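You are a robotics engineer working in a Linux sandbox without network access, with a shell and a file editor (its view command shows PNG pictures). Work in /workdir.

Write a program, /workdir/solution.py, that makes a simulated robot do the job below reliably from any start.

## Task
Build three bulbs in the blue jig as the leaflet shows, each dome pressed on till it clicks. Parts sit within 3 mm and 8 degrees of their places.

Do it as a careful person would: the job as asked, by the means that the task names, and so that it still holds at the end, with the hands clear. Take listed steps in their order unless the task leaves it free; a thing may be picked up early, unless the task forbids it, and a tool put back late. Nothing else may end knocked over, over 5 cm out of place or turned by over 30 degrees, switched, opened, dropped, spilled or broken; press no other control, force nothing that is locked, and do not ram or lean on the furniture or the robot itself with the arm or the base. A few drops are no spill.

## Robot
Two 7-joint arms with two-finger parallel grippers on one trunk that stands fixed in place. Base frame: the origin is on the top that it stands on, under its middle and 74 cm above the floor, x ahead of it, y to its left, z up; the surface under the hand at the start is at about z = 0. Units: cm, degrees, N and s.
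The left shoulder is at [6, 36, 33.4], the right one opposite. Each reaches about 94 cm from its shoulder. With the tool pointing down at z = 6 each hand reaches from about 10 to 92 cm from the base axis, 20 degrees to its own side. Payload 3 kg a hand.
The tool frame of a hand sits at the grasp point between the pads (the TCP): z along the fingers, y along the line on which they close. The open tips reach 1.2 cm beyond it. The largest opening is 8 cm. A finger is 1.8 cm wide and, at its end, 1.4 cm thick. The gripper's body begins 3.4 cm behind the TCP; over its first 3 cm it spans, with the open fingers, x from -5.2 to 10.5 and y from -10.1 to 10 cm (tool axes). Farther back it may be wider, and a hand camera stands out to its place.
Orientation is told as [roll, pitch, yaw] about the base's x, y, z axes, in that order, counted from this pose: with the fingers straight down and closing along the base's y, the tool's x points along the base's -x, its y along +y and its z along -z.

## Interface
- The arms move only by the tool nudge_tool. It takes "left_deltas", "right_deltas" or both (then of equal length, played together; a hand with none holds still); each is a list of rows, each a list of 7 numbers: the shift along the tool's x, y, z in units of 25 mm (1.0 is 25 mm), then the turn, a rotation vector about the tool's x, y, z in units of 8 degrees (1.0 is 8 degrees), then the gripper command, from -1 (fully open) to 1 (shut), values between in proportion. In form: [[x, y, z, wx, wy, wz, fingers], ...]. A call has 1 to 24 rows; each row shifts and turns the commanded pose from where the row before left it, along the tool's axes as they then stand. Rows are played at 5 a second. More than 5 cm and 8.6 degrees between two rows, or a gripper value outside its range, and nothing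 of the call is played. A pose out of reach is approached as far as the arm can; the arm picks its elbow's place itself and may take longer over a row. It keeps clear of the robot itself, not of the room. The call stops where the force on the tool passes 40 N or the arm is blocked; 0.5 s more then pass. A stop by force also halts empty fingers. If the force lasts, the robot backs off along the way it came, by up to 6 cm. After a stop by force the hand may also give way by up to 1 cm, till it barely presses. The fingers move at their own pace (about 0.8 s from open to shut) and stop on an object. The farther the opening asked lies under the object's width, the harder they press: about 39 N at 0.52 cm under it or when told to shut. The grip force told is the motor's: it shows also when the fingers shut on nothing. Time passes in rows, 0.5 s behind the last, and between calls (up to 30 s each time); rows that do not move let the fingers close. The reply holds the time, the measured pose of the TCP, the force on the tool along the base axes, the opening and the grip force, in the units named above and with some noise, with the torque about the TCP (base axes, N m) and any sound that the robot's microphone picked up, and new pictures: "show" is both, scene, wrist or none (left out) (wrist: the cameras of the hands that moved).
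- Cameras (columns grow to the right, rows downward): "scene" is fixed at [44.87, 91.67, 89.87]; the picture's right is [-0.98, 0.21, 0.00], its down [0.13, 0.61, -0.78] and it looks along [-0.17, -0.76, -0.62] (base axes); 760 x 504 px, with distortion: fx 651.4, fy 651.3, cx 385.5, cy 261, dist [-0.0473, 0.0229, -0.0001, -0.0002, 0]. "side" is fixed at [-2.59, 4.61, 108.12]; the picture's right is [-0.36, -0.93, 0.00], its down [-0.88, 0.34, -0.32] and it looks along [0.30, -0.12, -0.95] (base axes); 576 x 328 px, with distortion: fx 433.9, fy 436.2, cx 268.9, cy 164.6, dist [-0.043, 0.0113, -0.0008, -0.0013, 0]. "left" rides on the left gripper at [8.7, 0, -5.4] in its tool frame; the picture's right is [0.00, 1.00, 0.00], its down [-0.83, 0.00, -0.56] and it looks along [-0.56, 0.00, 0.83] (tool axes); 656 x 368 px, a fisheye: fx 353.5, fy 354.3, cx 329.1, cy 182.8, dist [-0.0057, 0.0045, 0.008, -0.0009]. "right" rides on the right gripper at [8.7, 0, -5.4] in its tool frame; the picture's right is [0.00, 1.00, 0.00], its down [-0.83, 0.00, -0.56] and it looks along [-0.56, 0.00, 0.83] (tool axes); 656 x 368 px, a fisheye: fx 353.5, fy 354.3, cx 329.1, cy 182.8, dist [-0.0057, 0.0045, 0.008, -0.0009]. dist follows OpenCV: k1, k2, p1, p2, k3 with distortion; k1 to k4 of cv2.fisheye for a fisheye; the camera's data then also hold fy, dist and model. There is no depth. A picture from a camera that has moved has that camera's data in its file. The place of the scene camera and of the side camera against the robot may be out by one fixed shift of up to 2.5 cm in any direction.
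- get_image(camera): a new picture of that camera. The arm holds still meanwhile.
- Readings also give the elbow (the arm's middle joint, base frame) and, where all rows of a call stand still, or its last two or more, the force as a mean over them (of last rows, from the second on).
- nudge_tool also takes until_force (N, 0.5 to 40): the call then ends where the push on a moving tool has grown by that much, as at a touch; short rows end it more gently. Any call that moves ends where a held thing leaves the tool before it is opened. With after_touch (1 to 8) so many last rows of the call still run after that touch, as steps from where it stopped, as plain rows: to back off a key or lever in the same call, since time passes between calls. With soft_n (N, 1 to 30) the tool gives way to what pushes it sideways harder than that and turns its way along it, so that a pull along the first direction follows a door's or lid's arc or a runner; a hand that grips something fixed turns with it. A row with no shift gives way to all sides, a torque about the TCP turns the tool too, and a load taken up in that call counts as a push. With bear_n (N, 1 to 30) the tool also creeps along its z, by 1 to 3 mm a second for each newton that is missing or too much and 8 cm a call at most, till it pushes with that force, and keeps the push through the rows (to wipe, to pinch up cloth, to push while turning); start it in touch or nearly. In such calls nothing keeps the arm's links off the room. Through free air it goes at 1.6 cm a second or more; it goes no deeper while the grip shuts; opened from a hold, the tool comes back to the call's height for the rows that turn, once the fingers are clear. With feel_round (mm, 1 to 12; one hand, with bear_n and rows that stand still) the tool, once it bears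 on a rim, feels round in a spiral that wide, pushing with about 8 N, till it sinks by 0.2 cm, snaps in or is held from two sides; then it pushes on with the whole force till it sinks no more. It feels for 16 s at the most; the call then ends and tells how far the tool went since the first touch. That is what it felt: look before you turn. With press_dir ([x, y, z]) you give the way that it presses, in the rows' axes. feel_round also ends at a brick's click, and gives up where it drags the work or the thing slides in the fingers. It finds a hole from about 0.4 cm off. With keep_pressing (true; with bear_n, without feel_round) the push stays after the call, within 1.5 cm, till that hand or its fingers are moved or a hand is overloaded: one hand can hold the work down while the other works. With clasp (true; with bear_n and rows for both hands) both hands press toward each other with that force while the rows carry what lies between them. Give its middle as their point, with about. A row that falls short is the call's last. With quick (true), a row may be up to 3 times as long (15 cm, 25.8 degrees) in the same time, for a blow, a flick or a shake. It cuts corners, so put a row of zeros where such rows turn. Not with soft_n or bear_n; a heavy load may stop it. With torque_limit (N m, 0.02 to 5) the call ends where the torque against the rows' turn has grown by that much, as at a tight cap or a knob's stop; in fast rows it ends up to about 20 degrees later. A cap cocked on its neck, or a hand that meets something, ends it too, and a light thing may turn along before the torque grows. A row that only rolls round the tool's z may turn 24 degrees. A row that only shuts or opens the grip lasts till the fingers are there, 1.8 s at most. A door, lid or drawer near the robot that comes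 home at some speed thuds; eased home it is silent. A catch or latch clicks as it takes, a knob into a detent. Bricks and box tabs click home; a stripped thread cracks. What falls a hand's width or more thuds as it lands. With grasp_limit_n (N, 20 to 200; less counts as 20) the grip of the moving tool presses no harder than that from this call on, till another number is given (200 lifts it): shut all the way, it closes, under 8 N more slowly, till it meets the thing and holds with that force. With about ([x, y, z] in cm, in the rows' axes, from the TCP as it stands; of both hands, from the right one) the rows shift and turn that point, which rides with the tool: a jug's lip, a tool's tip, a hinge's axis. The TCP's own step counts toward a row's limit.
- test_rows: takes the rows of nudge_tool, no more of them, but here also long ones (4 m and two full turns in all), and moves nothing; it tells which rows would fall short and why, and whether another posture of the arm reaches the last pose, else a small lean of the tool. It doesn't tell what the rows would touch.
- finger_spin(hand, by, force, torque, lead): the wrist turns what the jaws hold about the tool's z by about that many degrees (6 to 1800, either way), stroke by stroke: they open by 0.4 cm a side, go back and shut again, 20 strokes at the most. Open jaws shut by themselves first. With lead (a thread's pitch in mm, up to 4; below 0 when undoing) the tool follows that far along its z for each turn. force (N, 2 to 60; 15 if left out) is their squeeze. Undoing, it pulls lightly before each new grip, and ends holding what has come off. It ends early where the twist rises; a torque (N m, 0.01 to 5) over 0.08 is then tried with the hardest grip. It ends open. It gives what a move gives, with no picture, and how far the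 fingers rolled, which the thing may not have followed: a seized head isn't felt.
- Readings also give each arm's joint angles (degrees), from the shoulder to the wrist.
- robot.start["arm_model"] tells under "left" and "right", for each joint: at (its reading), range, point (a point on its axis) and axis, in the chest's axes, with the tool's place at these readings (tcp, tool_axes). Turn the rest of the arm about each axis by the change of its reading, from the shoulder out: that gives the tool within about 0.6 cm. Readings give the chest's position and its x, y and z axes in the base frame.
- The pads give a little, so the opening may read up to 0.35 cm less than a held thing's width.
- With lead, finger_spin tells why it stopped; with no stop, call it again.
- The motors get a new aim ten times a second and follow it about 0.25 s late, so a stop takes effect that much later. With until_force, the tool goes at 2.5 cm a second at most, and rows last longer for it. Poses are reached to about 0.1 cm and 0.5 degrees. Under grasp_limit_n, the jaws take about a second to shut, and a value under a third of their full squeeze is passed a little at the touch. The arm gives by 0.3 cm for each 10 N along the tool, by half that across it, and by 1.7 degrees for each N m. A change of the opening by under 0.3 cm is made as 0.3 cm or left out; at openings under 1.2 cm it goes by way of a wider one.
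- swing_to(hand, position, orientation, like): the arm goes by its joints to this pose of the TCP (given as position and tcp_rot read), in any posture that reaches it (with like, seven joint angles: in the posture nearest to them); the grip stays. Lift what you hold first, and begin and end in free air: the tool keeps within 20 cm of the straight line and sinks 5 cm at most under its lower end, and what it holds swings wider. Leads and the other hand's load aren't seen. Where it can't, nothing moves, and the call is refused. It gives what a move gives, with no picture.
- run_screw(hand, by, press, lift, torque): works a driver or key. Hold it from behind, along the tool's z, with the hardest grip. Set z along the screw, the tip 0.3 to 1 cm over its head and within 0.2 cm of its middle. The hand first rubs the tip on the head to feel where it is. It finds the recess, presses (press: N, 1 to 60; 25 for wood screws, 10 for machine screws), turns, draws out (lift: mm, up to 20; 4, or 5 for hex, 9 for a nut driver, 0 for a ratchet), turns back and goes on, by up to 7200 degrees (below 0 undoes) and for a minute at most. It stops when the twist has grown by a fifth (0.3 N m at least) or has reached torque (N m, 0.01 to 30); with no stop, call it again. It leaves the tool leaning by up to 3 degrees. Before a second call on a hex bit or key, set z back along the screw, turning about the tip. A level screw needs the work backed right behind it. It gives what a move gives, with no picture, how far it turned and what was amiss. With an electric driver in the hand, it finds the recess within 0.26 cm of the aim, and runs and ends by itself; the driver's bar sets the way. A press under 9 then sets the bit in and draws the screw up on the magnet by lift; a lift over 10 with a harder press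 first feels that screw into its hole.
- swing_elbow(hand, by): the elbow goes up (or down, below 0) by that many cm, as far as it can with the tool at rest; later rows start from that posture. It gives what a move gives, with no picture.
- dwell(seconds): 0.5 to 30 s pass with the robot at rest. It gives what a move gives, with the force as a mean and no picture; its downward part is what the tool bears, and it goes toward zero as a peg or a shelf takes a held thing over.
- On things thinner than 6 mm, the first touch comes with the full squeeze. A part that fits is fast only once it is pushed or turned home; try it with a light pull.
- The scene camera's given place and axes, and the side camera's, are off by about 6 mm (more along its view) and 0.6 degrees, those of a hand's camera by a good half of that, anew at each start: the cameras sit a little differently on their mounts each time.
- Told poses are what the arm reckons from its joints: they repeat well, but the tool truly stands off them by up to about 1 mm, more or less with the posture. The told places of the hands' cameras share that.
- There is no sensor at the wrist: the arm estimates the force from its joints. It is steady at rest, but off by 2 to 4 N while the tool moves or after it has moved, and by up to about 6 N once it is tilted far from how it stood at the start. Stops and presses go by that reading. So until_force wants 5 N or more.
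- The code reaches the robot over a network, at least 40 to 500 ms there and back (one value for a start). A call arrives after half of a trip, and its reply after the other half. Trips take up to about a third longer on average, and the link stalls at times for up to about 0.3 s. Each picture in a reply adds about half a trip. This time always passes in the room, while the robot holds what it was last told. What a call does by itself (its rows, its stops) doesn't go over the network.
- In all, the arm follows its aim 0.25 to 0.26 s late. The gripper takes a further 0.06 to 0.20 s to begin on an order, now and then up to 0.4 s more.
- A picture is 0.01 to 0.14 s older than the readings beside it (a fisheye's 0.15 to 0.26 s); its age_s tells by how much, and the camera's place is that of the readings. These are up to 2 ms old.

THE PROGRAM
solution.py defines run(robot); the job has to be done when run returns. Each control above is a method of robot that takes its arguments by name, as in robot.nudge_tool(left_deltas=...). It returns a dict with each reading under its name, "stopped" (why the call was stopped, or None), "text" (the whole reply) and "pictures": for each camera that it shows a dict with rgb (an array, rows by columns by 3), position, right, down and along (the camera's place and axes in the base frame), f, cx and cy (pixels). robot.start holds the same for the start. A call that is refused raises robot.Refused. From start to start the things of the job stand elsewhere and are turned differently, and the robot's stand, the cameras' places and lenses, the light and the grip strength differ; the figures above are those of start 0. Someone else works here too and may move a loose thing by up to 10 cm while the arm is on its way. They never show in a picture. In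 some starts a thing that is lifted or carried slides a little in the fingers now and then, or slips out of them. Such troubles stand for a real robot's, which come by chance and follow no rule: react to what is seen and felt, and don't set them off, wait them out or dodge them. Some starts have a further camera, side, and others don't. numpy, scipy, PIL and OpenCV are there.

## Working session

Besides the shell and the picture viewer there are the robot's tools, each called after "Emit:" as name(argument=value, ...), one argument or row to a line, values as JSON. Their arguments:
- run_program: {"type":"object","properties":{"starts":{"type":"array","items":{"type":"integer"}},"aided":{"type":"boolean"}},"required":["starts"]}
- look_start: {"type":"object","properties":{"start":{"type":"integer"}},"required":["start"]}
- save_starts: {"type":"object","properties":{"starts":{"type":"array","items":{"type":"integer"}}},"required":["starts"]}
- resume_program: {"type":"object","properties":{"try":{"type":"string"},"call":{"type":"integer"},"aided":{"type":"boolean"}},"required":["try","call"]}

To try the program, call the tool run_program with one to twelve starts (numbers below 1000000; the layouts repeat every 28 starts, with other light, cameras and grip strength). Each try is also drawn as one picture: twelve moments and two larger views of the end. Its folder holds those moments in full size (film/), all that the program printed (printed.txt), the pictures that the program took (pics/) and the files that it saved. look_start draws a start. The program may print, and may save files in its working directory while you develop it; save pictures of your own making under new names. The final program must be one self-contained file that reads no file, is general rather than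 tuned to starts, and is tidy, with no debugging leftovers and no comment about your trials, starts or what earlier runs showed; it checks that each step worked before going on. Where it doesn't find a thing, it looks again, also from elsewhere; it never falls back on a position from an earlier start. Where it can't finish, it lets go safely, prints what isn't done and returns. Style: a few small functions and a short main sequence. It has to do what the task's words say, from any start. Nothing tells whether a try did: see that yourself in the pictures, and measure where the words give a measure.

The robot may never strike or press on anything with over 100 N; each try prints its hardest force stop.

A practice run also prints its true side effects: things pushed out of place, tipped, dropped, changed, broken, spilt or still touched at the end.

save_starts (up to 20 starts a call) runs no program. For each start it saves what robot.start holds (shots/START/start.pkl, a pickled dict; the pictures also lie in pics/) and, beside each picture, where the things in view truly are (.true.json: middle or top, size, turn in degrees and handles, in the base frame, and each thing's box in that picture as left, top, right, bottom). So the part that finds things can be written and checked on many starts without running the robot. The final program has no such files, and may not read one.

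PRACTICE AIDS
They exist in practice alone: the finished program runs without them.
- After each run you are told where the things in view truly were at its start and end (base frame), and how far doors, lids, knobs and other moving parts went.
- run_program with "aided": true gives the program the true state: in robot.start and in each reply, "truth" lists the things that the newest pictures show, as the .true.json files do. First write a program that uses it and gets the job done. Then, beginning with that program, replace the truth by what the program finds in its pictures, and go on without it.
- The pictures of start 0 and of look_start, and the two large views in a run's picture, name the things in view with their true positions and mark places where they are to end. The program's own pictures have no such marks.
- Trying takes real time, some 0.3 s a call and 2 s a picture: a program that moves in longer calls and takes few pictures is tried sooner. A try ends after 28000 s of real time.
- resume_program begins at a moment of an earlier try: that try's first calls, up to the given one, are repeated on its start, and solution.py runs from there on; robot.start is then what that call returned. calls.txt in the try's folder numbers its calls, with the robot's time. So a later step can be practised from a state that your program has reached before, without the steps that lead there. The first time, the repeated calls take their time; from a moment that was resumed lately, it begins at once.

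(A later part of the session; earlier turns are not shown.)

```bash
cd /workdir && cat src/55* src/60* src/65*
```

```text
# ---------------------------------------------------------------- what the things look like

PITCH = 8.8             # between the jig's sockets
JIG_TOP = 1.15

BODY_PROFILE = np.array([(0, 2.4), (1.18, 2.4), (2.85, 5.7), (2.85, 6.8), (0, 6.8)])
PLATE_PROFILE = np.array([(0, 0), (2.53, 0), (2.53, 0.15), (0, 0.15)])
KNOB_PROFILE = np.array([(0, 0.15), (0.6, 0.15), (0.6, 1.4), (0, 1.4)])
DOME_PROFILE = np.array([(0, 0), (2.55, 0)] + [(2.95 * np.cos(a), 1.15 + 2.95 * np.sin(a))
                                               for a in np.radians(np.linspace(-12, 90, 18))])


def body_edges(eye):
    outline = lathe_outline(BODY_PROFILE, eye)
    return np.concatenate([outline, hoop(2.68, 6.8, 1, eye, 36)]) if eye[2] > 9.5 else outline


def plate_edges(eye):
    disc = lathe_outline(PLATE_PROFILE, eye)
    if eye[2] < 0:
        return disc
    return np.concatenate([disc[passes(disc, eye, 1.4) > 0.7], lathe_outline(KNOB_PROFILE, eye, 24) * [[1], [-1]]])


def dome_edges(eye):
    return lathe_outline(DOME_PROFILE, eye)


def jig_outline(eye):
    """The long sides of the jig's plate, and its ends beside the clamps; blue counts as bright."""
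    edges = []
    for side in (1, -1):
        z = JIG_TOP if eye[1] * side < 2.97 else 0.0
        edges.append(line([-12.45, side * 2.97, z], [12.45, side * 2.97, z], -side * Y, eye, 40))
        z = JIG_TOP if eye[0] * side < 12.45 else 0.0
        edges += [line([side * 12.45, y * 1.5, z], [side * 12.45, y * 2.9, z], -side * X, eye, 4) for y in (1, -1)]
    edges = np.concatenate(edges)
    return edges[np.min([passes(edges, eye, z, i * PITCH * X) for i in (-1, 0, 1) for z in (2, 3.1)], 0) > 2]


def jig_rings(eye):
    """The near outer and the far inner edges of the sockets' lit tops."""
    edges = []
    for centre in np.outer([-1, 0, 1], PITCH * X):
        out = circle(1.0, 0.0, 40)
        toward, unslotted = out @ unit((eye - centre) * [1, 1, 0]), np.abs(out[:, 1]) > 0.4
        edges += [hoop(1.8, 3.1, -1, eye, 40, centre)[unslotted & (toward > 0.3)],
                  hoop(1.13, 2.88, 1, eye, 40, centre)[unslotted & (toward < -0.3)]]
    return np.concatenate(edges)


def driver_blocks(eye):
    """The driver's convex pieces from back to front, each with how green and how yellow it is."""
    board = [(grid([-0.8, 0.8], [-0.45, -0.29], [0, 3]), (1, 0))]
    coil = [(grid([-0.73, 0.73], [-0.29, 0.45], [0.1, 1.2]), (0, 1))]
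    caps = [(np.vstack([circle(0.37, z, 12) + [x, 0.08, 0] for z in (1.7, 2.95)]), (0.3, 0)) for x in (-0.4, 0.4)]
    pieces = coil + caps if eye[2] > 1.5 else caps + coil
    return board + pieces if eye[1] > -0.29 else pieces + board


class Kind:
    """A kind of part. Its frame has its origin in the middle of its foot and z up along its axis."""

    def __init__(self, name, edges, middle, height, width, grip, seat, solids, balls, rests):
        self.name, self.edges, self.solids, self.balls = name, edges, solids, np.vstack(balls)
        self.middle, self.height = middle * Z, height
        self.width = width          # between the fingers
        self.grip = grip            # how far above its foot the fingertips end
        self.seat = seat            # how far above the top its foot is in a finished bulb
        self.rests = rests          # the poses in which it can lie on a level top, each with the yaws that differ


def lying(axis, angle, pivot, height, roll=0):
    """A part's pose when it is tipped over about the point at pivot on its axis, which comes to lie at height."""
    return pose(height * Z, turn(axis, angle) @ turn(Z, roll)) @ pose(-pivot * Z)


BODY = Kind('body', body_edges, 5.0, 6.8, 5.7, 5.15, 1.2,
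            lambda T: [drum(T, 1.4, (0, 2.8)), drum(T, 2.1, (2.8, 4.2)), drum(T, 2.85, (4.2, 6.8))],
            [[0, 0, 1.2, 1.2], [0, 0, 3.4, 1.6], balls_of(circle(1.9, 5.85, 10), 0.95)],
            [(pose(), [0]), (lying(Y, 72.5, 5.0, 2.5), range(0, 360, 20))])
DRIVER = Kind('driver', None, 1.5, 3.0, 0.9, 2.5, 4.0,
              lambda T: [box(T, (-0.8, 0.8), (-0.45, 0.45), (0, 3))],
              [balls_of(grid([-0.4, 0.4], [0], [0.45, 1.5, 2.55]), 0.45)],
              [(T, range(0, 360, 15)) for T in [pose()] + [lying(Y, 90, 1.5, height, roll) for roll, height in (
                  (0, 0.8), (90, 0.45), (180, 0.8), (270, 0.45))]])
PLATE = Kind('plate', plate_edges, 0.15, 1.4, 1.2, 0.4, 7.1,
             lambda T: [drum(T, 2.55, (0, 0.15)), drum(T, 0.6, (0, 1.4))],
             [balls_of(circle(2.2, 0.35, 16), 0.35), [0, 0, 0.7, 0.7]],
             [(pose(), [0])])
DOME = Kind('dome', dome_edges, 1.15, 4.1, 5.9, 0.5, 7.35,
            lambda T: [drum(T, 2.95, (0, 2.7)), drum(T, 2.5, (2.7, 4.1))],
            [balls_of(circle(1.8, 1.15, 10), 1.15), [0, 0, 2.1, 2.0]],
            [(pose(), [0])])
KINDS = [BODY, DRIVER, PLATE, DOME]


class Part:
    def __init__(self, kind, T, match=1.0, distance=0.0):
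        self.kind, self.T = kind, T
        self.match, self.distance = match, distance     # how well it fitted its picture, and from how far
        self.inspected = False                          # whether it has been seen from nearby, its turn included
        self.moved = False                              # whether the robot has set it down where it is
        self.missed = []                                # arms and tool poses with which it wasn't picked up

    def update(self, new):
        """Takes over a new sighting. A round part that has kept its place has also kept its turn."""
        if self.kind is not new.kind or self.upright != new.upright or np.linalg.norm(new.middle - self.middle) > 0.8:
            self.inspected = False
        elif self.upright and self.kind is not DRIVER:
            new.T = pose(new.T[:3, 3], self.T[:3, :3])
        self.kind, self.T, self.match, self.distance = new.kind, new.T, new.match, new.distance

    @property
    def middle(self):
        return apply(self.T, self.kind.middle)

    @property
    def upright(self):
        return tilt_of(self.T) < 20

    @property
    def solids(self):
        return self.kind.solids(self.T)

    @property
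    def hull(self):
        balls = carried(self.T, self.kind.balls)
        return (balls[:, None, :3] + balls[:, None, 3:] * unit(grid(*[[-1, 0, 1]] * 3))).reshape(-1, 3)
# ---------------------------------------------------------------- finding things

MAP_X, MAP_Y = np.arange(-10, 80, 0.5), np.arange(-120, 110, 0.5)


def ramp(image, low, high):
    return np.clip((image - low) / (high - low), 0, 1).astype(np.float32)


def whiteness(view):
    return ramp(view.grey, 105, 135) * ramp(np.abs(view.blue), 0.08, 0.05)


def mosaic(views, feature, z):
    """A map of the feature on the level z, NaN where no picture shows it."""
    cells = grid(MAP_X, MAP_Y, [z]).reshape(len(MAP_X), len(MAP_Y), 3)
    total, weight = 0.0, 0.0
    for view in views:
        pixels = view.project(cells)
        steep = view.shows(pixels) * (np.maximum(unit(view.eye - cells)[..., 2] - 0.45, 0)) ** 2
        total, weight = total + steep * sample(feature(view), pixels), weight + steep
    return np.where(weight > 0, total / np.maximum(weight, 1e-9), np.nan)


def find_oblong(inside, around, half, yaws, allowed=True, open_back=False):
    """The pose of the oblong that best has the one map within it and the other round it, and its score up to 1."""
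    n = int(2 * np.hypot(*half)) + 6
    cells = grid(*[np.arange(-n, n + 1) / 2] * 2, [0]).reshape(2 * n + 1, -1, 3)
    best = -np.inf, None
    for yaw in yaws:
        local = cells @ turn(Z, yaw)
        out = (np.abs(local[..., :2]) - half).max(-1)
        kernels = ramp(out, 0.25, -0.25), ramp(out, -0.25, 0.25) * (out < 2) * (not open_back or local[..., 1] < 0)
        score = allowed * sum(cv2.filter2D(np.nan_to_num(values, nan=0.3).astype(np.float32), -1, kernel / kernel.sum())
                              for values, kernel in zip((inside, around), kernels)) - 1
        i, j = np.unravel_index(score.argmax(), score.shape)
        if score[i, j] > best[0]:
            best = score[i, j], pose([MAP_X[i], MAP_Y[j], 0], turn(Z, yaw))
    return best[::-1]


def stood(rest, kind, point, yaw, floor):
    """The pose of a part that rests on the floor with its middle over the point."""
    T = pose([0, 0, floor], turn(Z, yaw)) @ rest
    return shifted(T, (point - apply(T, kind.middle)) * [1, 1, 0])


def on_sight(view, pixel, rest, kind, floor):
    """Where the middle of a resting part is when it is seen at the pixel, and the height of what it rests on."""
    height = apply(rest, kind.middle)[2]
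    z = floor(view.on_level(pixel, height + 0.3))
    return view.on_level(pixel, height + z), z


def guess_white_parts(view, pixel, floor):
    """The likeliest pose near the pixel for each way in which a white part can rest, the best first."""
    patch, pixels, to_patch = view.patch(view.grey, view.on_level(pixel, 2.0), 17, 8)
    slopes = np.stack([cv2.Sobel(patch, cv2.CV_32F, *order) / 8 for order in ((1, 0), (0, 1))], -1)
    strength = np.linalg.norm(slopes, axis=-1)
    agreement = [ramp(unit(slopes) @ direction[:2], 0.8, 0.95) * ramp(strength, 2, 10) for direction in circle(1, 0, 16)]
    agreement = np.stack([np.where(view.shows(pixels), cv2.dilate(a, np.ones((3, 3))), 0.35) for a in agreement])
    n = len(patch)
    shifts = grid(*[range(-24, 25, 2)] * 2).astype(int)
    guesses = []
    for kind in (BODY, PLATE, DOME):
        for rest, yaws in kind.rests:
            point, z = on_sight(view, pixel, rest, kind, floor)
            tries = []
            for yaw in yaws:
                T = stood(rest, kind, point, yaw, z)
                edges = kind.edges(apply(inv(T), view.eye))[::2]
                spots, beside = (to_patch(apply(T, edges[:, 0] + d * edges[:, 1])) for d in (0, 0.05))
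                x, y = np.clip(spots.round().astype(int)[:, None] + shifts, 0, n - 1).T
                scores = agreement[np.round(yaw_of((beside - spots).T) / 22.5).astype(int) % 16, y, x].mean(1)
                tries.append((scores.max(), yaw, pixels[tuple(n // 2 + shifts[scores.argmax(), ::-1])]))
            score, yaw, where = max(tries, key=lambda t: t[0])
            point, z = on_sight(view, where, rest, kind, floor)
            guesses.append((score, kind, stood(rest, kind, point, yaw, z)))
    return sorted(guesses, key=lambda guess: -guess[0])


def fit_white_part(view, kind, T, lift=0.05, tilt=0.01):
    """The part as it fits the picture near T, or None."""
    upright = tilt_of(T) < 20
    spread = [1, 1, lift, tilt, tilt, 0.01] if upright else [1, 1, max(lift, 0.1), max(tilt, 1), max(tilt, 1), 15]
    far = view.scale(T[:3, 3]) * 0.45
    T, match, shown = fit_pose(view, kind.edges, T, spread, (max(far, 3), max(far / 2, 2.5), 2), pivot=kind.middle[2])
    part = Part(kind, T, match * min(shown + 0.2, 1), np.linalg.norm(T[:3, 3] - view.eye))
    return part if shown > 0.5 and match > 0.5 else None


def find_white_parts(view, allowed, floor):
    """Explains the white in the picture by parts, the largest patch first."""
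    left = whiteness(view) * allowed
    scale = view.f[0] / view.eye[2]
    parts = []
    for _ in range(20):
        density = cv2.blur(left, (int(2 * scale),) * 2)
        if density.max() < 0.06:
            break
        pixel = np.array(cv2.minMaxLoc(density)[3], float)
        guesses = guess_white_parts(view, pixel, floor)
        fits = [fit_white_part(view, kind, T) for score, kind, T in guesses if score > max(0.4, guesses[0][0] - 0.2)]
        fits = [p for p in fits if p and looks_right(view, p)
                and all(np.linalg.norm(p.middle - other.middle) > 3.5 for other in parts)]
        if fits:
            parts.append(max(fits, key=lambda p: p.match))
            outline = cv2.convexHull(view.project(parts[-1].hull).round().astype(np.int32))
            cv2.fillConvexPoly(left, outline, 0)
            cv2.polylines(left, [outline], True, 0, int(0.8 * scale))
        cv2.circle(left, pixel.astype(int), int((1 if fits else 2) * scale), 0, -1)
    return parts


def looks_right(view, part):
    """A dome is white all over, a plate has a dark knob, and a standing body is darker inside than on its rim."""
    def grey(radius, z, share=50):
        return np.percentile(sample(view.grey, view.project(apply(part.T, circle(radius, z, 24)))), share)

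    if part.kind is DOME:
        return min(grey(0.4, 1.15), grey(1.3, 1.15), grey(2, 1.15)) > 105
    if part.kind is PLATE:
        return grey(2.2, 0.15) > max(105, 1.2 * grey(0.3, 1.0))
    if part.upright:
        return grey(2.77, 6.8) > 1.05 * grey(1.8, 6.8)
    return part.match > 0.65 and min(grey(0.8, 3, 20), grey(1.3, 4, 20), grey(1.8, 5, 50)) > 95


def pocket_turn(view, T):
    """How far the pocket in a body at T is turned from its x axis, and how clearly it shows."""
    def frame(grow):
        long, short = 0.95 + grow, 0.6 + grow
        return np.vstack([grid(np.linspace(-0.8, 0.8, 12), [-short, short], [3.7]),
                          grid([-long, long], np.linspace(-0.45, 0.45, 7), [3.7])])

    yaws = np.arange(-90, 90, 2.0)
    shifts = grid(*[np.linspace(-0.18, 0.18, 7)] * 2, [0])
    points = np.einsum('yij,gnj->ygni', turn(Z, yaws), np.array([frame(grow) for grow in (0, -0.2, 0.2)]))
    grey = sample(np.log(view.grey), view.project(apply(T, points[:, None] + shifts[:, None, None])))
    ridge = np.clip(grey[:, :, 0] - grey[:, :, 1:].mean(2), -0.1, 0.15).mean(-1).max(1)
    best = ridge.argmax()
    return yaws[best], ridge[best] - ridge[np.abs(wrap(yaws - yaws[best], 180)) > 25].max()


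def match_driver(view, poses, reach, fineness):
    """Draws the driver at each pose and slides it over the picture: the best score, pose and pixel of its middle."""
    point = apply(poses[0], DRIVER.middle)
    colours = np.dstack([ramp(view.green, 0, 0.14), ramp(view.yellow, 0.02, 0.24)])
    patch, pixels, to_patch = view.patch(colours, point, 4.4 + 2 * reach, fineness)
    shown = view.shows(pixels).astype(np.float32)
    patch *= shown[..., None]
    rim = int(reach * fineness)
    n = len(patch) - 2 * rim
    blur = 0.9 * fineness / view.scale(point) + 0.3
    best = 0.0, None, None
    for T in poses:
        drawing = np.zeros((3 * n, 3 * n, 2), np.float32)
        for corners, colour in driver_blocks(apply(inv(T), view.eye)):
            outline = cv2.convexHull(np.round((3 * (to_patch(apply(T, corners)) - rim) + 1) * 16).astype(np.int32))
            cv2.fillConvexPoly(drawing, outline, colour, shift=4)
        drawing = cv2.GaussianBlur(cv2.resize(drawing, (n, n), interpolation=cv2.INTER_AREA), (0, 0), blur)
        near = cv2.dilate(ramp(drawing.max(2), 0.05, 0.1), np.ones((int(fineness) | 1,) * 2))
        size = (cv2.matchTemplate(shown, (drawing ** 2).sum(2), cv2.TM_CCORR)
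                * cv2.matchTemplate((patch ** 2).sum(2), near, cv2.TM_CCORR))
        scores = cv2.matchTemplate(patch, drawing, cv2.TM_CCORR) / np.sqrt(np.maximum(size, 1))
        scores = cv2.resize(scores, None, fx=5, fy=5, interpolation=cv2.INTER_CUBIC)
        _, score, _, spot = cv2.minMaxLoc(scores)
        if score > best[0]:
            shift = ((np.array(spot) - 2) / 5 - rim) * view.scale(point) / fineness
            best = score, T, view.project(apply(T, DRIVER.middle)) + shift
    return best


def fit_driver(view, T, turns=range(-12, 13, 3)):
    """The driver as it fits the picture near T, on the same level."""
    for yaws in (turns, (-2, -1, 0, 1, 2)):
        centre = pose(apply(T, DRIVER.middle))
        poses = [centre @ pose(rotation=turn(Z, yaw)) @ inv(centre) @ T for yaw in yaws]
        match, T, pixel = match_driver(view, poses, 0.6, min(2 * view.scale(centre[:3, 3]), 22))
        if T is None:
            return None
        T = shifted(T, view.on_level(pixel, centre[2, 3]) - centre[:3, 3])
    return Part(DRIVER, T, match, np.linalg.norm(T[:3, 3] - view.eye))


def find_drivers(view, allowed, floor):
    """Explains the green and yellow in the picture by drivers."""
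    left = np.maximum(ramp(view.green, 0.025, 0.06), ramp(view.yellow, 0.08, 0.16) * ramp(view.red, 0.2, 0.14)) * allowed
    scale = view.f[0] / view.eye[2]
    parts = []
    for _ in range(8):
        density = cv2.GaussianBlur(left, (0, 0), 0.6 * scale)
        if density.max() < 0.05:
            break
        pixel = np.array(cv2.minMaxLoc(density)[3], float)
        fits = []
        for rest, yaws in DRIVER.rests:
            point, z = on_sight(view, pixel, rest, DRIVER, floor)
            match, T, where = match_driver(view, [stood(rest, DRIVER, point, yaw, z) for yaw in yaws], 1.3, 9)
            if T is not None:
                point, z = on_sight(view, where, rest, DRIVER, floor)
                fits.append((match, stood(rest, DRIVER, point, yaw_of((T @ inv(rest))[:3, 0]), z)))
        fits = [fit_driver(view, T) for match, T in fits if match > max(fit[0] for fit in fits) - 0.06]
        part = max(filter(None, fits), key=lambda p: p.match, default=None)
        if part and part.match > 0.8 and all(np.linalg.norm(part.middle - other.middle) > 1 for other in parts):
            parts.append(part)
            outline = cv2.convexHull(view.project(part.hull).round().astype(np.int32))
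            cv2.fillConvexPoly(left, outline, 0)
            cv2.polylines(left, [outline], True, 0, int(0.6 * scale))
        cv2.circle(left, pixel.astype(int), int(scale), 0, -1)
    return parts


def jig_sights(view):
    return [(view, 400 * view.blue, jig_outline), (view, view.rgb[..., 2], jig_rings)]


def fit_jig(view, T, spread, reaches):
    to_camera = inv(view.T) @ T
    x, match, shown = fit_edges(jig_sights(view), lambda x: [to_camera @ twist(x)] * 2, spread, reaches)
    return T @ twist(x), match * (shown > 0.3)


def fit_mount(views, jig):
    """How the camera really sits against its told place and where the jig is, from pictures of it."""
    for view in views:
        view.T = view.told
        seen, _ = fit_jig(view, jig, [1, 1, 0.4, 0.5, 0.5, 2], (16, 10, 6, 4, 3, 2))
        view.T = jig @ inv(seen) @ view.told
    offsets = [inv(view.T) @ jig for view in views]

    def places(x):
        return [inv(view.told @ twist(x[:6])) @ jig @ twist(x[6:]) for view in views]

    spread = np.array([0.4] * 3 + [0.4] * 3 + [1, 1, 0.05, 0.05, 0.05, 2])
    corners = grid([-10, 10], [-3, 3], [1.5])
    start = least_squares(lambda x: np.r_[np.ravel([apply(a, corners) - apply(b, corners) for a, b in zip(
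        places(x), offsets)]) / 0.1, x / spread], np.zeros(12)).x
    x, match, _ = fit_edges([sight for view in views for sight in jig_sights(view)],
                            lambda x: np.repeat(places(start + x), 2, 0), spread, (4, 3, 2))
    x += start
    return twist(x[:6]), jig @ twist(x[6:]), match
# ---------------------------------------------------------------- what is known of the bench

REACH_ALONG = 58        # the job's things lie within this distance to either side of the jig
ROOMY, TIGHT = 0.35, 0.05       # gaps between a hand at work and the things round it
TRAY_HALF = np.array([11.4, 7.15])
CELLS = grid(MAP_X, MAP_Y, [1.5]).reshape(len(MAP_X), len(MAP_Y), 3)


def bare(view):
    return ramp(np.abs(view.grey - 80), 45, 25) * ramp(np.abs(view.blue), 0.08, 0.04)


def guess_jig(views):
    blue = mosaic(views, lambda view: ramp(view.blue, 0.07, 0.14), JIG_TOP)
    return find_oblong(blue, mosaic(views, bare, 0.5), (12.45, 2.97), range(-180, 0, 5))


class Bench:
    def __init__(self):
        self.jig = self.tray = None
        self.fixed = [level(13), box(pose(), (43, 80), (-200, 200), (0, 27.5))]     # till more has been seen
        self.screens = []           # corners of things that hide the top
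        self.parts = []             # the loose ones
        self.bulbs = [[], [], []]   # the parts that sit in each socket
        self.seen = np.zeros(CELLS.shape[:2], bool)
        self.margin = ROOMY

    def but(self, **changes):
        other = copy(self)
        vars(other).update(changes)
        return other

    def set_jig(self, T):
        if self.jig is None:
            self.jig = T
            self.fixed = [level(LOOSE_HEIGHT), self.fixed[1], *self.surroundings()]
        self.jig = pose(T[:3, 3] * [1, 1, 0], turn(Z, yaw_of(T[:3, 0])))

    def surroundings(self):
        """Room for whatever stands beyond the job's own stretch of the bench."""
        spans = self.jig[1, 3] + np.array([(-200, -REACH_ALONG - 6), (REACH_ALONG + 6, 200)])
        return [box(pose(), x, y, (0, height)) for y in spans for x, height in (((15, 48), 13), ((48, 80), 27.5))]

    def find_fixtures(self, views):
        near = np.abs(CELLS[..., 1] - self.jig[1, 3]) < REACH_ALONG - 15
        self.fixed = [*self.surroundings(), box(self.jig, (-12.5, 12.5), (-3, 3), (0, JIG_TOP))]
        self.fixed += [drum(self.jig @ pose(x * X), 0.5, (0, 0.55)) for x in (-13.55, 13.55)]
        self.fixed += [drum(self.jig @ pose(i * PITCH * X), 1.8, (0, 3.1)) for i in (-1, 0, 1)]

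        white = mosaic(views, whiteness, 0.3)
        foot, score = find_oblong(white, 1 - white, (21, 1.2), np.arange(-120, -60, 1.5), near, open_back=True)
        if score > 0.6:
            board = foot @ pose(-1.2 * Y, turn(X, -36))
            self.fixed += [box(board, (-21.7, 21.7), (-0.5, 9), (0, 33.2)), box(foot, (-21.7, 21.7), (6, 21), (0, 10))]
            self.screens.append(np.vstack([apply(board, grid([-22, 22], [-0.3], [0, 33])),
                                           apply(foot, grid([-22, 22], [21], [0]))]))
        else:
            self.fixed.append(box(pose(), (48, 80), (-200, 200), (0, 27.5)))

        dark = mosaic(views, lambda view: ramp(view.grey, 95, 45) * ramp(np.abs(view.blue), 0.08, 0.04), 0.6)
        tray, score = find_oblong(dark, (1 - dark) * mosaic(views, bare, 0.6), TRAY_HALF, range(-180, 0, 3), near)
        self.tray = tray if score > 0.12 else None

        red = mosaic(views, lambda view: ramp(view.red, 0.15, 0.25), 3) > 0.5
        labels, count = ndimage.label(ndimage.binary_opening(red & (np.abs(CELLS[..., 0] - 25) < 25), iterations=3))
        for i in range(count):
            centre, size, angle = cv2.minAreaRect(CELLS[labels == i + 1, :2].astype(np.float32))
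            self.fixed.append(box(pose([*centre, 0], turn(Z, angle)), *np.outer(np.add(size, 1.5), [-0.5, 0.5]), (0, 3.1)))

    def on_tray(self, point):
        return self.tray is not None and (np.abs(apply(inv(self.tray), point)[:2]) < TRAY_HALF).all()

    def floor(self, point):
        if (np.abs(apply(inv(self.jig), point)[:2]) < [12.45, 2.97]).all():
            return JIG_TOP
        return 0.6 * self.on_tray(point)

    def within(self, points):
        return (np.abs(points[..., 0] - 26) < 31) & (np.abs(points[..., 1] - self.jig[1, 3]) < REACH_ALONG)

    def solids(self, without=()):
        """All that stands on the top. To a hand that takes a low part from it, the tray is only its plate."""
        solids = [WALL, *MAST, *self.fixed]
        if self.tray is not None:
            solids.append(box(self.tray, *np.outer(TRAY_HALF + 0.1, [-1, 1]), (0, 0.6)))
            if not any(self.on_tray(part.middle) and part.middle[2] < 2 for part in without):
                solids.append(box(self.tray, *np.outer(TRAY_HALF - 1, [-1, 1]), (0, 2.4)))
        return solids + [s for part in sum(self.bulbs, self.parts) if part not in without for s in part.solids]

    def seat(self, kind, socket):
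        """Where a part belongs. The driver's board is toward the robot, and all else goes by the body."""
        if self.bulbs[socket]:
            return self.bulbs[socket][0].T @ pose((kind.seat - BODY.seat) * Z)
        return self.jig @ pose([(socket - 1) * PITCH, 0, kind.seat])

    def open_sockets(self, kind):
        return [i for i, bulb in enumerate(self.bulbs) if len(bulb) == KINDS.index(kind)]

    def loose(self, kind):
        return [part for part in self.parts if part.kind is kind]

    def missing(self, kind):
        return sum(len(bulb) <= KINDS.index(kind) for bulb in self.bulbs) - len(self.loose(kind))

    def notice(self, view):
        """Brings the list of loose parts up to date with a picture."""
        for corners in self.screens + [part.hull for bulb in self.bulbs for part in bulb]:
            view.hide(corners)
        rows, columns = view.grey.shape
        ground = view.on_level(grid(range(rows), range(columns))[:, ::-1].reshape(rows, columns, 2), 2.0)
        allowed = self.within(ground) & (view.hidden == 0) & (unit(view.eye - ground)[..., 2] > 0.64)
        found = find_white_parts(view, allowed, self.floor) + find_drivers(view, allowed, self.floor)
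        found = [part for part in found if view.shows(view.project(part.hull)).mean() > 0.75]
        for part in found:
            view.hide(part.hull)

        def plain(points):
            round_them = view.shows(view.project(points[..., None, :] + circle(2.5, 0, 8))).all(-1)
            return round_them & (unit(view.eye - points)[..., 2] > 0.75)

        self.seen |= plain(CELLS) & (np.linalg.norm(view.eye - CELLS, axis=-1) < 52)
        for old in list(self.parts):
            room = 1.5 if old.kind is DRIVER else 3.5
            new = min((p for p in found if (p.kind is DRIVER) == (old.kind is DRIVER)),
                      key=lambda p: np.linalg.norm(p.middle - old.middle), default=None)
            if new and np.linalg.norm(new.middle - old.middle) < room:
                found.remove(new)
                if new.distance < max(old.distance, 30):
                    old.update(new)
            elif plain(old.middle) and np.linalg.norm(old.middle - view.eye) < max(old.distance, 35):
                self.parts.remove(old)
        self.parts += found
```

```bash
cd /workdir && cat src/70* src/75*
```

```text
# ---------------------------------------------------------------- planning how a part is carried

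class Grasp:
    """A way to hold a part: the tool's pose in the part's frame."""

    def __init__(self, kind, tool, play):
        self.kind, self.tool = kind, tool
        self.width = kind.width if kind is not DRIVER else np.abs(tool[:2, 1]) @ [1.6, 0.9]
        self.opening = min(self.width + play, 8.0)
        self.load = carried(inv(tool), kind.balls)


class Plan:
    """An arm, a part and a grasp, the part's goal (in a socket or on the top) and the postures above both ends."""

    def __init__(self, cost, arm, part, grasp, goal, socket, pick, place):
        self.cost, self.arm, self.part, self.grasp = cost, arm, part, grasp
        self.goal, self.socket, self.pick, self.place = goal, socket, pick, place


def grasps(bench, part, step, leans, play=2.1):
    """The grasps whose fingers close level and point downward."""
    for angle, lean in grid(range(0, 360, step), leans):
        R, grip = pointing(angle, lean), part.kind.grip - abs(lean) / 60 * (part.kind is DRIVER)
        tcp = -0.6 * (part.kind.width < 2) * R[:, 2] * [1, 1, 0] + (grip + np.abs(R[2]) @ [0.9, 0, 1.2]) * Z
        T = part.T @ pose(tcp, R)
        if abs(T[2, 1]) < 0.2 and T[2, 2] < -0.45:
            short = bench.floor(part.middle) + 0.2 - lowest(carried(T, finger_balls(0)))
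            yield Grasp(part.kind, inv(part.T) @ shifted(T, max(short, 0) * Z), play)


def fitting_grasps(bench, part):
    step, leans = (180, [0]) if part.kind is DRIVER else (15, [0, 18, -18])
    return list(grasps(bench, part, step, leans)) if part.upright else []


def shifting_grasps(bench, part):
    step, leans = 15, [0, 18, -18, 29, -29, 40, 50, 55]
    if not part.upright:
        step, leans = 90, [25, 33, 40, 50, 60, -25, -33, -40, tilt_of(part.T), -tilt_of(part.T)]
    return [grasp for play in ((2.1,) if bench.margin == ROOMY else (2.1, 0.9)) for grasp in grasps(bench, part, step, leans, play)]


def above(T, *needs):
    """T raised till each of the sets of balls, given in the tool's frame, is over its height."""
    return shifted(T, max(height - lowest(carried(T, balls)) for balls, height in needs) * Z)


def above_part(T):
    return above(T, (hand_balls(8), LOOSE_HEIGHT + TRAVEL_MARGIN))


def above_goal(T, kind, goal, load):
    under = goal[2, 3] + (0 if goal[2, 3] < 1 else 4.0 if kind is DRIVER else 1.9 if kind is BODY else 1.1)
    return above(T, (hand_balls(8), max(goal[2, 3] + kind.height + 1.0, LOOSE_HEIGHT)), (load, under + 1.7))


def room_on_way(T, top, hand, solids, load=np.zeros((0, 4))):
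    """The least gap to the solids on the way straight up from T to top."""
    way = np.array([between(T, top, share) for share in np.linspace(0, 1, 5)])
    over_top = lowest(carried(T, hand[:len(PALM)])) - 0.1
    return min(clearance(carried(way, np.vstack([hand, load])), solids, 2.0).min(), over_top)


def visit(arm, T, top, hand, solids, margin, load=np.zeros((0, 4))):
    """The posture at top from which the tool can go straight down to T, and its cost."""
    room = room_on_way(T, top, hand, solids, load)
    if room < margin or clearance(carried(T, hand), arm.keep_out) < 0:
        return None, np.inf
    q, cost = arm.posture([top, T], hand, solids)
    return q, cost + 1.5 * max(1.5 - room, 0) + (180 - tilt_of(T)) / 24


def pick_posture(arm, bench, part, grasp):
    T = part.T @ grasp.tool
    return visit(arm, T, above_part(T), hand_balls(grasp.opening), bench.solids([part]), bench.margin)


def place_posture(arm, bench, part, grasp, goal, socket):
    T = goal @ grasp.tool
    solids = bench.solids([part] + ([] if socket is None else bench.bulbs[socket]))
    load = grasp.load[carried(T, grasp.load)[:, 2] > (0 if socket is None else 5.5)]
    top, hand = above_goal(T, part.kind, goal, grasp.load), hand_balls(min(grasp.width + 1.4, 8))
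    return visit(arm, T, top, hand, solids, bench.margin, load)


def unhandiness(arm, T):
    """A quick guess at what the arm's posture costs with the tool at T."""
    out = T[:3, 3] - arm.base
    return (abs(wrap(yaw_of(-T[:3, 0]) - yaw_of(out))) / 120 + abs(np.hypot(*out[:2]) - 52) / 25
            + (180 - tilt_of(T)) / 24)


def risk(arm, part, grasp):
    """The cost of taking a driver askew, and of a grasp like one that has failed."""
    missed = sum(other is arm and gap(T, part.T @ grasp.tool)[1] < 20 for other, T in part.missed)
    askew = (part.kind is DRIVER) * (abs(grasp.tool[0, 1]) + 3 * abs(grasp.tool[0, 1] * grasp.tool[1, 1]))
    return askew + (4 * missed if missed < 2 else np.inf)


def best_plan(bench, part, options, enough=4, accept=lambda goal: True):
    """The cheapest of the first few options (arm, grasp, goal, socket, extra cost) that can be carried out."""
    def guess(option):
        arm, grasp, goal, _, extra = option
        return extra + unhandiness(arm, part.T @ grasp.tool) + unhandiness(arm, goal @ grasp.tool)

    picks, places, plans = {}, {}, []
    for arm, grasp, goal, socket, extra in sorted((option for option in options if option[-1] < np.inf), key=guess):
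        if (arm, grasp) not in picks:
            picks[arm, grasp] = pick_posture(arm, bench, part, grasp)
        pick, pick_cost = picks[arm, grasp]
        if pick is None:
            continue
        key = arm, tuple((goal @ grasp.tool).round(2).flat)
        if key not in places:
            places[key] = place_posture(arm, bench, part, grasp, goal, socket)
        place, place_cost = places[key]
        if place is not None and accept(goal):
            plans.append(Plan(pick_cost + place_cost + extra, arm, part, grasp, goal, socket, pick, place))
            if sum(max(3 / max(plan.cost, 3), 0.15) for plan in plans) >= enough:
                break
    return min(plans, key=lambda plan: plan.cost, default=None)


def plan_fitting(arms, bench, part, sockets, enough=4):
    """A plan that takes the part straight to one of the sockets."""
    turns = [0] if part.kind is DRIVER else [0, 180] if part.kind is BODY else range(0, 360, 30)
    goals = [(bench.seat(part.kind, socket) @ pose(rotation=turn(Z, angle)), socket) for socket in sockets for angle in turns]
    holds = [(arm, grasp, risk(arm, part, grasp)) for arm in arms for grasp in fitting_grasps(bench, part)]
    return best_plan(bench, part, [(arm, grasp, *goal, cost) for arm, grasp, cost in holds for goal in goals], enough)


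def free_spots(arms, bench, part, count=10):
    """Places on the bare top with room round them, each with its cost."""
    spots = grid(np.arange(12, 47, 2), bench.jig[1, 3] + np.arange(-50, 51, 2), [0])
    solids = bench.solids([part]) + [drum(pose(arm.base), 14, (0, 20)) for arm in arms]
    solids.append(box(bench.jig, (-14, 14), (-5, 5), (0, 11)))
    room = clearance(np.stack([balls_of(spots + z * Z, 0) for z in (1, 6)], 1), solids, 10.0)
    off_reach = np.min([np.abs(np.linalg.norm(spots - arm.base, axis=1) - 52) for arm in arms], 0)
    cost = (10 - room) / 2 + off_reach / 20 + np.linalg.norm(spots - part.middle, axis=1) / 40
    cost[room < 4.5] = np.inf
    for _ in range(count):
        best = cost.argmin()
        if np.isfinite(cost[best]):
            yield spots[best], cost[best]
        cost[np.linalg.norm(spots - spots[best], axis=1) < 7] = np.inf


def plan_shifting(arms, bench, part, rest=np.eye(4), enough=4):
    """A plan that sets the part down, upright or at rest as given, on a free spot from which it can go on."""
    holds = []
    for arm in arms:
        ranked = sorted(((arm, grasp, risk(arm, part, grasp)) for grasp in shifting_grasps(bench, part)),
                        key=lambda hold: hold[2] + unhandiness(arm, part.T @ hold[1].tool))
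        holds += islice((hold for hold in ranked if pick_posture(arm, bench, part, hold[1])[0] is not None), 10)
    without, verdicts = bench.but(margin=ROOMY, parts=[other for other in bench.parts if other is not part]), {}

    def leads_on(goal):
        there = Part(part.kind, goal)
        key = tuple((goal[:3, 3] if there.upright and part.kind is not DRIVER else goal).round(1).flat)
        if key not in verdicts:
            verdicts[key] = (plan_fitting_later(arms, without, there) if there.upright
                             else plan_shifting(arms, without, there, enough=0))
        return verdicts[key]

    goals = [(stood(rest, part.kind, spot, angle, 0), cost)
             for spot, cost in free_spots(arms, bench, part) for angle in range(0, 360, 30)]
    return best_plan(bench, part, [(arm, grasp, goal, None, cost + more) for arm, grasp, cost in holds
                                   for goal, more in goals], enough, leads_on)


def plan_freeing(arms, bench, part):
    """A plan that stands the part on a free spot, or else lays it where there is room to stand it up."""
    plan = plan_shifting(arms, bench, part)
    if plan or part.upright:
        return plan
    return plan_shifting(arms, bench, part, shifted(part.T, -bench.floor(part.middle) * Z), 1)


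def plan_fitting_later(arms, bench, part):
    """How the part could be fitted when its turn comes, with the bodies standing in the jig."""
    stage = KINDS.index(part.kind)
    later = bench.but(parts=[other for other in bench.parts if KINDS.index(other.kind) > stage],
                      bulbs=[bulb or [Part(BODY, bench.seat(BODY, i))] for i, bulb in enumerate(bench.bulbs)])
    return plan_fitting(arms, later, part, [i for i, bulb in enumerate(bench.bulbs) if len(bulb) <= stage], 0)


def plans_for(arms, bench, kind):
    """What might be done next to get a part of this kind into the jig, the most fitting first."""
    sockets, benches = bench.open_sockets(kind), (bench, bench.but(margin=TIGHT))
    others = [part for part in bench.parts if part.kind is not kind]
    for part in others if kind is BODY else []:      # what the bodies would box in is taken away beforehand
        near = (np.abs(apply(inv(bench.jig), part.middle)[:2]) < [PITCH + 18, 18]).all()
        if near and not plan_fitting_later(arms, bench, part):
            yield from (plan_freeing(arms, b, part) for b in benches)
    parts = sorted(bench.loose(kind), key=lambda part: np.linalg.norm(part.middle - bench.jig[:3, 3]))
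    yield from (plan_fitting(arms, bench, part, sockets) for part in parts)
    wanted = np.array([part.middle for part in parts] + [bench.seat(BODY, i)[:3, 3] for i in sockets])
    away = {part: np.linalg.norm(wanted - part.middle, axis=1).min() for part in others if not part.moved}
    in_the_way = [part for part in sorted(away, key=away.get) if away[part] < 14]
    yield from (plan_freeing(arms, b, part) for b in benches for part in parts + in_the_way)


def choose_plan(arms, bench, kind):
    return next(filter(None, plans_for(arms, bench, kind)), None)
# ---------------------------------------------------------------- looking round

def go(arm, bench, q, T):
    arm.other.park(bench.solids())
    arm.travel(q, bench.solids(), T)


def from_above(swivel, tilt, R):
    return abs(swivel) / 120 + tilt / 12


def look_at(arms, bench, point, distance, dislike=from_above):
    """A picture of the point by the arm that can take it best, or None."""
    point = np.array(point, float)
    options = [(*arm.viewpoint(point, distance, bench.solids(), dislike), arm) for arm in arms]
    for _, q, T, arm in sorted(options, key=lambda option: option[0] + option[3].parked):
        if q is not None:
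            try:
                go(arm, bench, q, T)
            except Stuck:
                continue
            view = arm.look()
            arm.hide_robot(view)
            return view
    return None


def find_jig(arms, bench):
    """Looks along the bench for a blue oblong, and makes sure of it from right above."""
    views = []
    for y, distance in ((-20, 55), (10, 50), (-45, 50), (-20, 42), (40, 50), (-70, 50)):
        views += filter(None, [look_at(arms, bench, [30, y, 0], distance)])
        jig, score = guess_jig(views)
        view = score > 0.3 and look_at(arms, bench, jig[:3, 3], 42)
        if view:
            views.append(view)
            jig, match = fit_jig(view, guess_jig([view])[0], [1, 1, 0.5, 0.5, 0.5, 3], (10, 6, 4, 3, 2))
            if match > 0.7:
                return bench.set_jig(jig)
    raise Stuck('the jig was not found')


def calibrate(arm, bench):
    """Learns from pictures of the jig how the hand's camera sits, and where the jig is. Gives the match."""
    views = []
    for wanted, distance in ((-90, 20), (0, 27), (90, 20)):
        def dislike(swivel, tilt, R):
            return abs(swivel - wanted) / 30 + np.degrees(np.arccos(-R[2, 2])) / 15

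        tries = (look_at([arm], bench, apply(bench.jig, 2 * Z), distance + more, dislike) for more in (0, 8, 20))
        views += islice(filter(None, tries), 1)
    views = [view for view in views if view.shows(view.project(apply(bench.jig, grid([-9, 9], [0], [2])))).any()]
    if not views:
        return 0
    mount, jig, match = fit_mount(views, bench.jig)
    if match > 0.6:
        arm.mount = mount
        bench.set_jig(jig)
    return match


def survey(arms, bench):
    """Finds the jig, the things round it and the parts."""
    find_jig(arms, bench)
    for arm in sorted(arms, key=lambda arm: -abs(bench.jig[1, 3] - arm.base[1])):
        calibrate(arm, bench)
    points = [(x, bench.jig[1, 3] + y, 0) for x, y in ((18, -36), (40, -36), (40, 0), (18, 0), (18, 40), (40, 40))]
    views = list(filter(None, (look_at(arms, bench, point, 42) for point in points)))
    bench.find_fixtures(views)
    for view in views:
        bench.notice(view)
    search(arms, bench, KINDS, bench.jig[:3, 3], 36)


def search(arms, bench, kinds, near, distance, dislike=from_above):
    """Looks at what has not been seen, the nearest first, till no part of these kinds is missing."""
    robot = [*MAST[:1], *(drum(pose(arm.base), 9, (0, 9)) for arm in arms)]
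    wanted = bench.within(CELLS) & (clearance(balls_of(CELLS.reshape(-1, 3), 0)[:, None], robot + bench.fixed)
                                    > 0).reshape(CELLS.shape[:2])
    remote = np.linalg.norm(CELLS - near, axis=-1)
    for _ in range(14):
        wanted &= ~bench.seen
        need = cv2.GaussianBlur(wanted.astype(np.float32), (0, 0), 7) * wanted
        if need.max() < 0.1 or all(bench.missing(kind) <= 0 for kind in kinds):
            return
        point = CELLS.reshape(-1, 3)[((need > 0.1) * (need + 0.3) / (remote + 15)).argmax()]
        wanted &= np.linalg.norm(CELLS - point, axis=-1) > 7
        view = look_at(arms, bench, point, distance, dislike)
        if view:
            bench.notice(view)


def search_anew(arms, bench, kind, near):
    """Goes over the whole bench for a part that is missing, and then once more from the side."""
    for distance, slant in ((36, 0), (30, 24)):
        if bench.missing(kind) > 0:
            bench.seen[:] = False
            search(arms, bench, [kind], near, distance, lambda swivel, tilt, R: abs(swivel) / 120 + abs(tilt - slant) / 12)


def inspect(arms, bench, part):
    """Takes a close look at a loose part, and forgets it if it isn't there."""
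    def dislike(swivel, tilt, R):
        return abs(swivel) / 120 + (abs(tilt - 24) / 10 if part.kind is DRIVER else tilt / 12 + 3 * (tilt > 20))

    for distance in (21, 26, 33, 42):
        view = look_at(arms, bench, part.middle, distance, dislike)
        if view is None:
            continue
        part.distance = np.inf
        bench.notice(view)
        if part not in bench.parts:
            return
        part.inspected = np.isfinite(part.distance)
        if part.inspected and part.kind is BODY and part.upright:
            angle, clarity = pocket_turn(view, part.T)
            part.T, part.inspected = part.T @ pose(rotation=turn(Z, angle)), clarity > 0.015
        if part.inspected:
            return
    bench.parts.remove(part)
```

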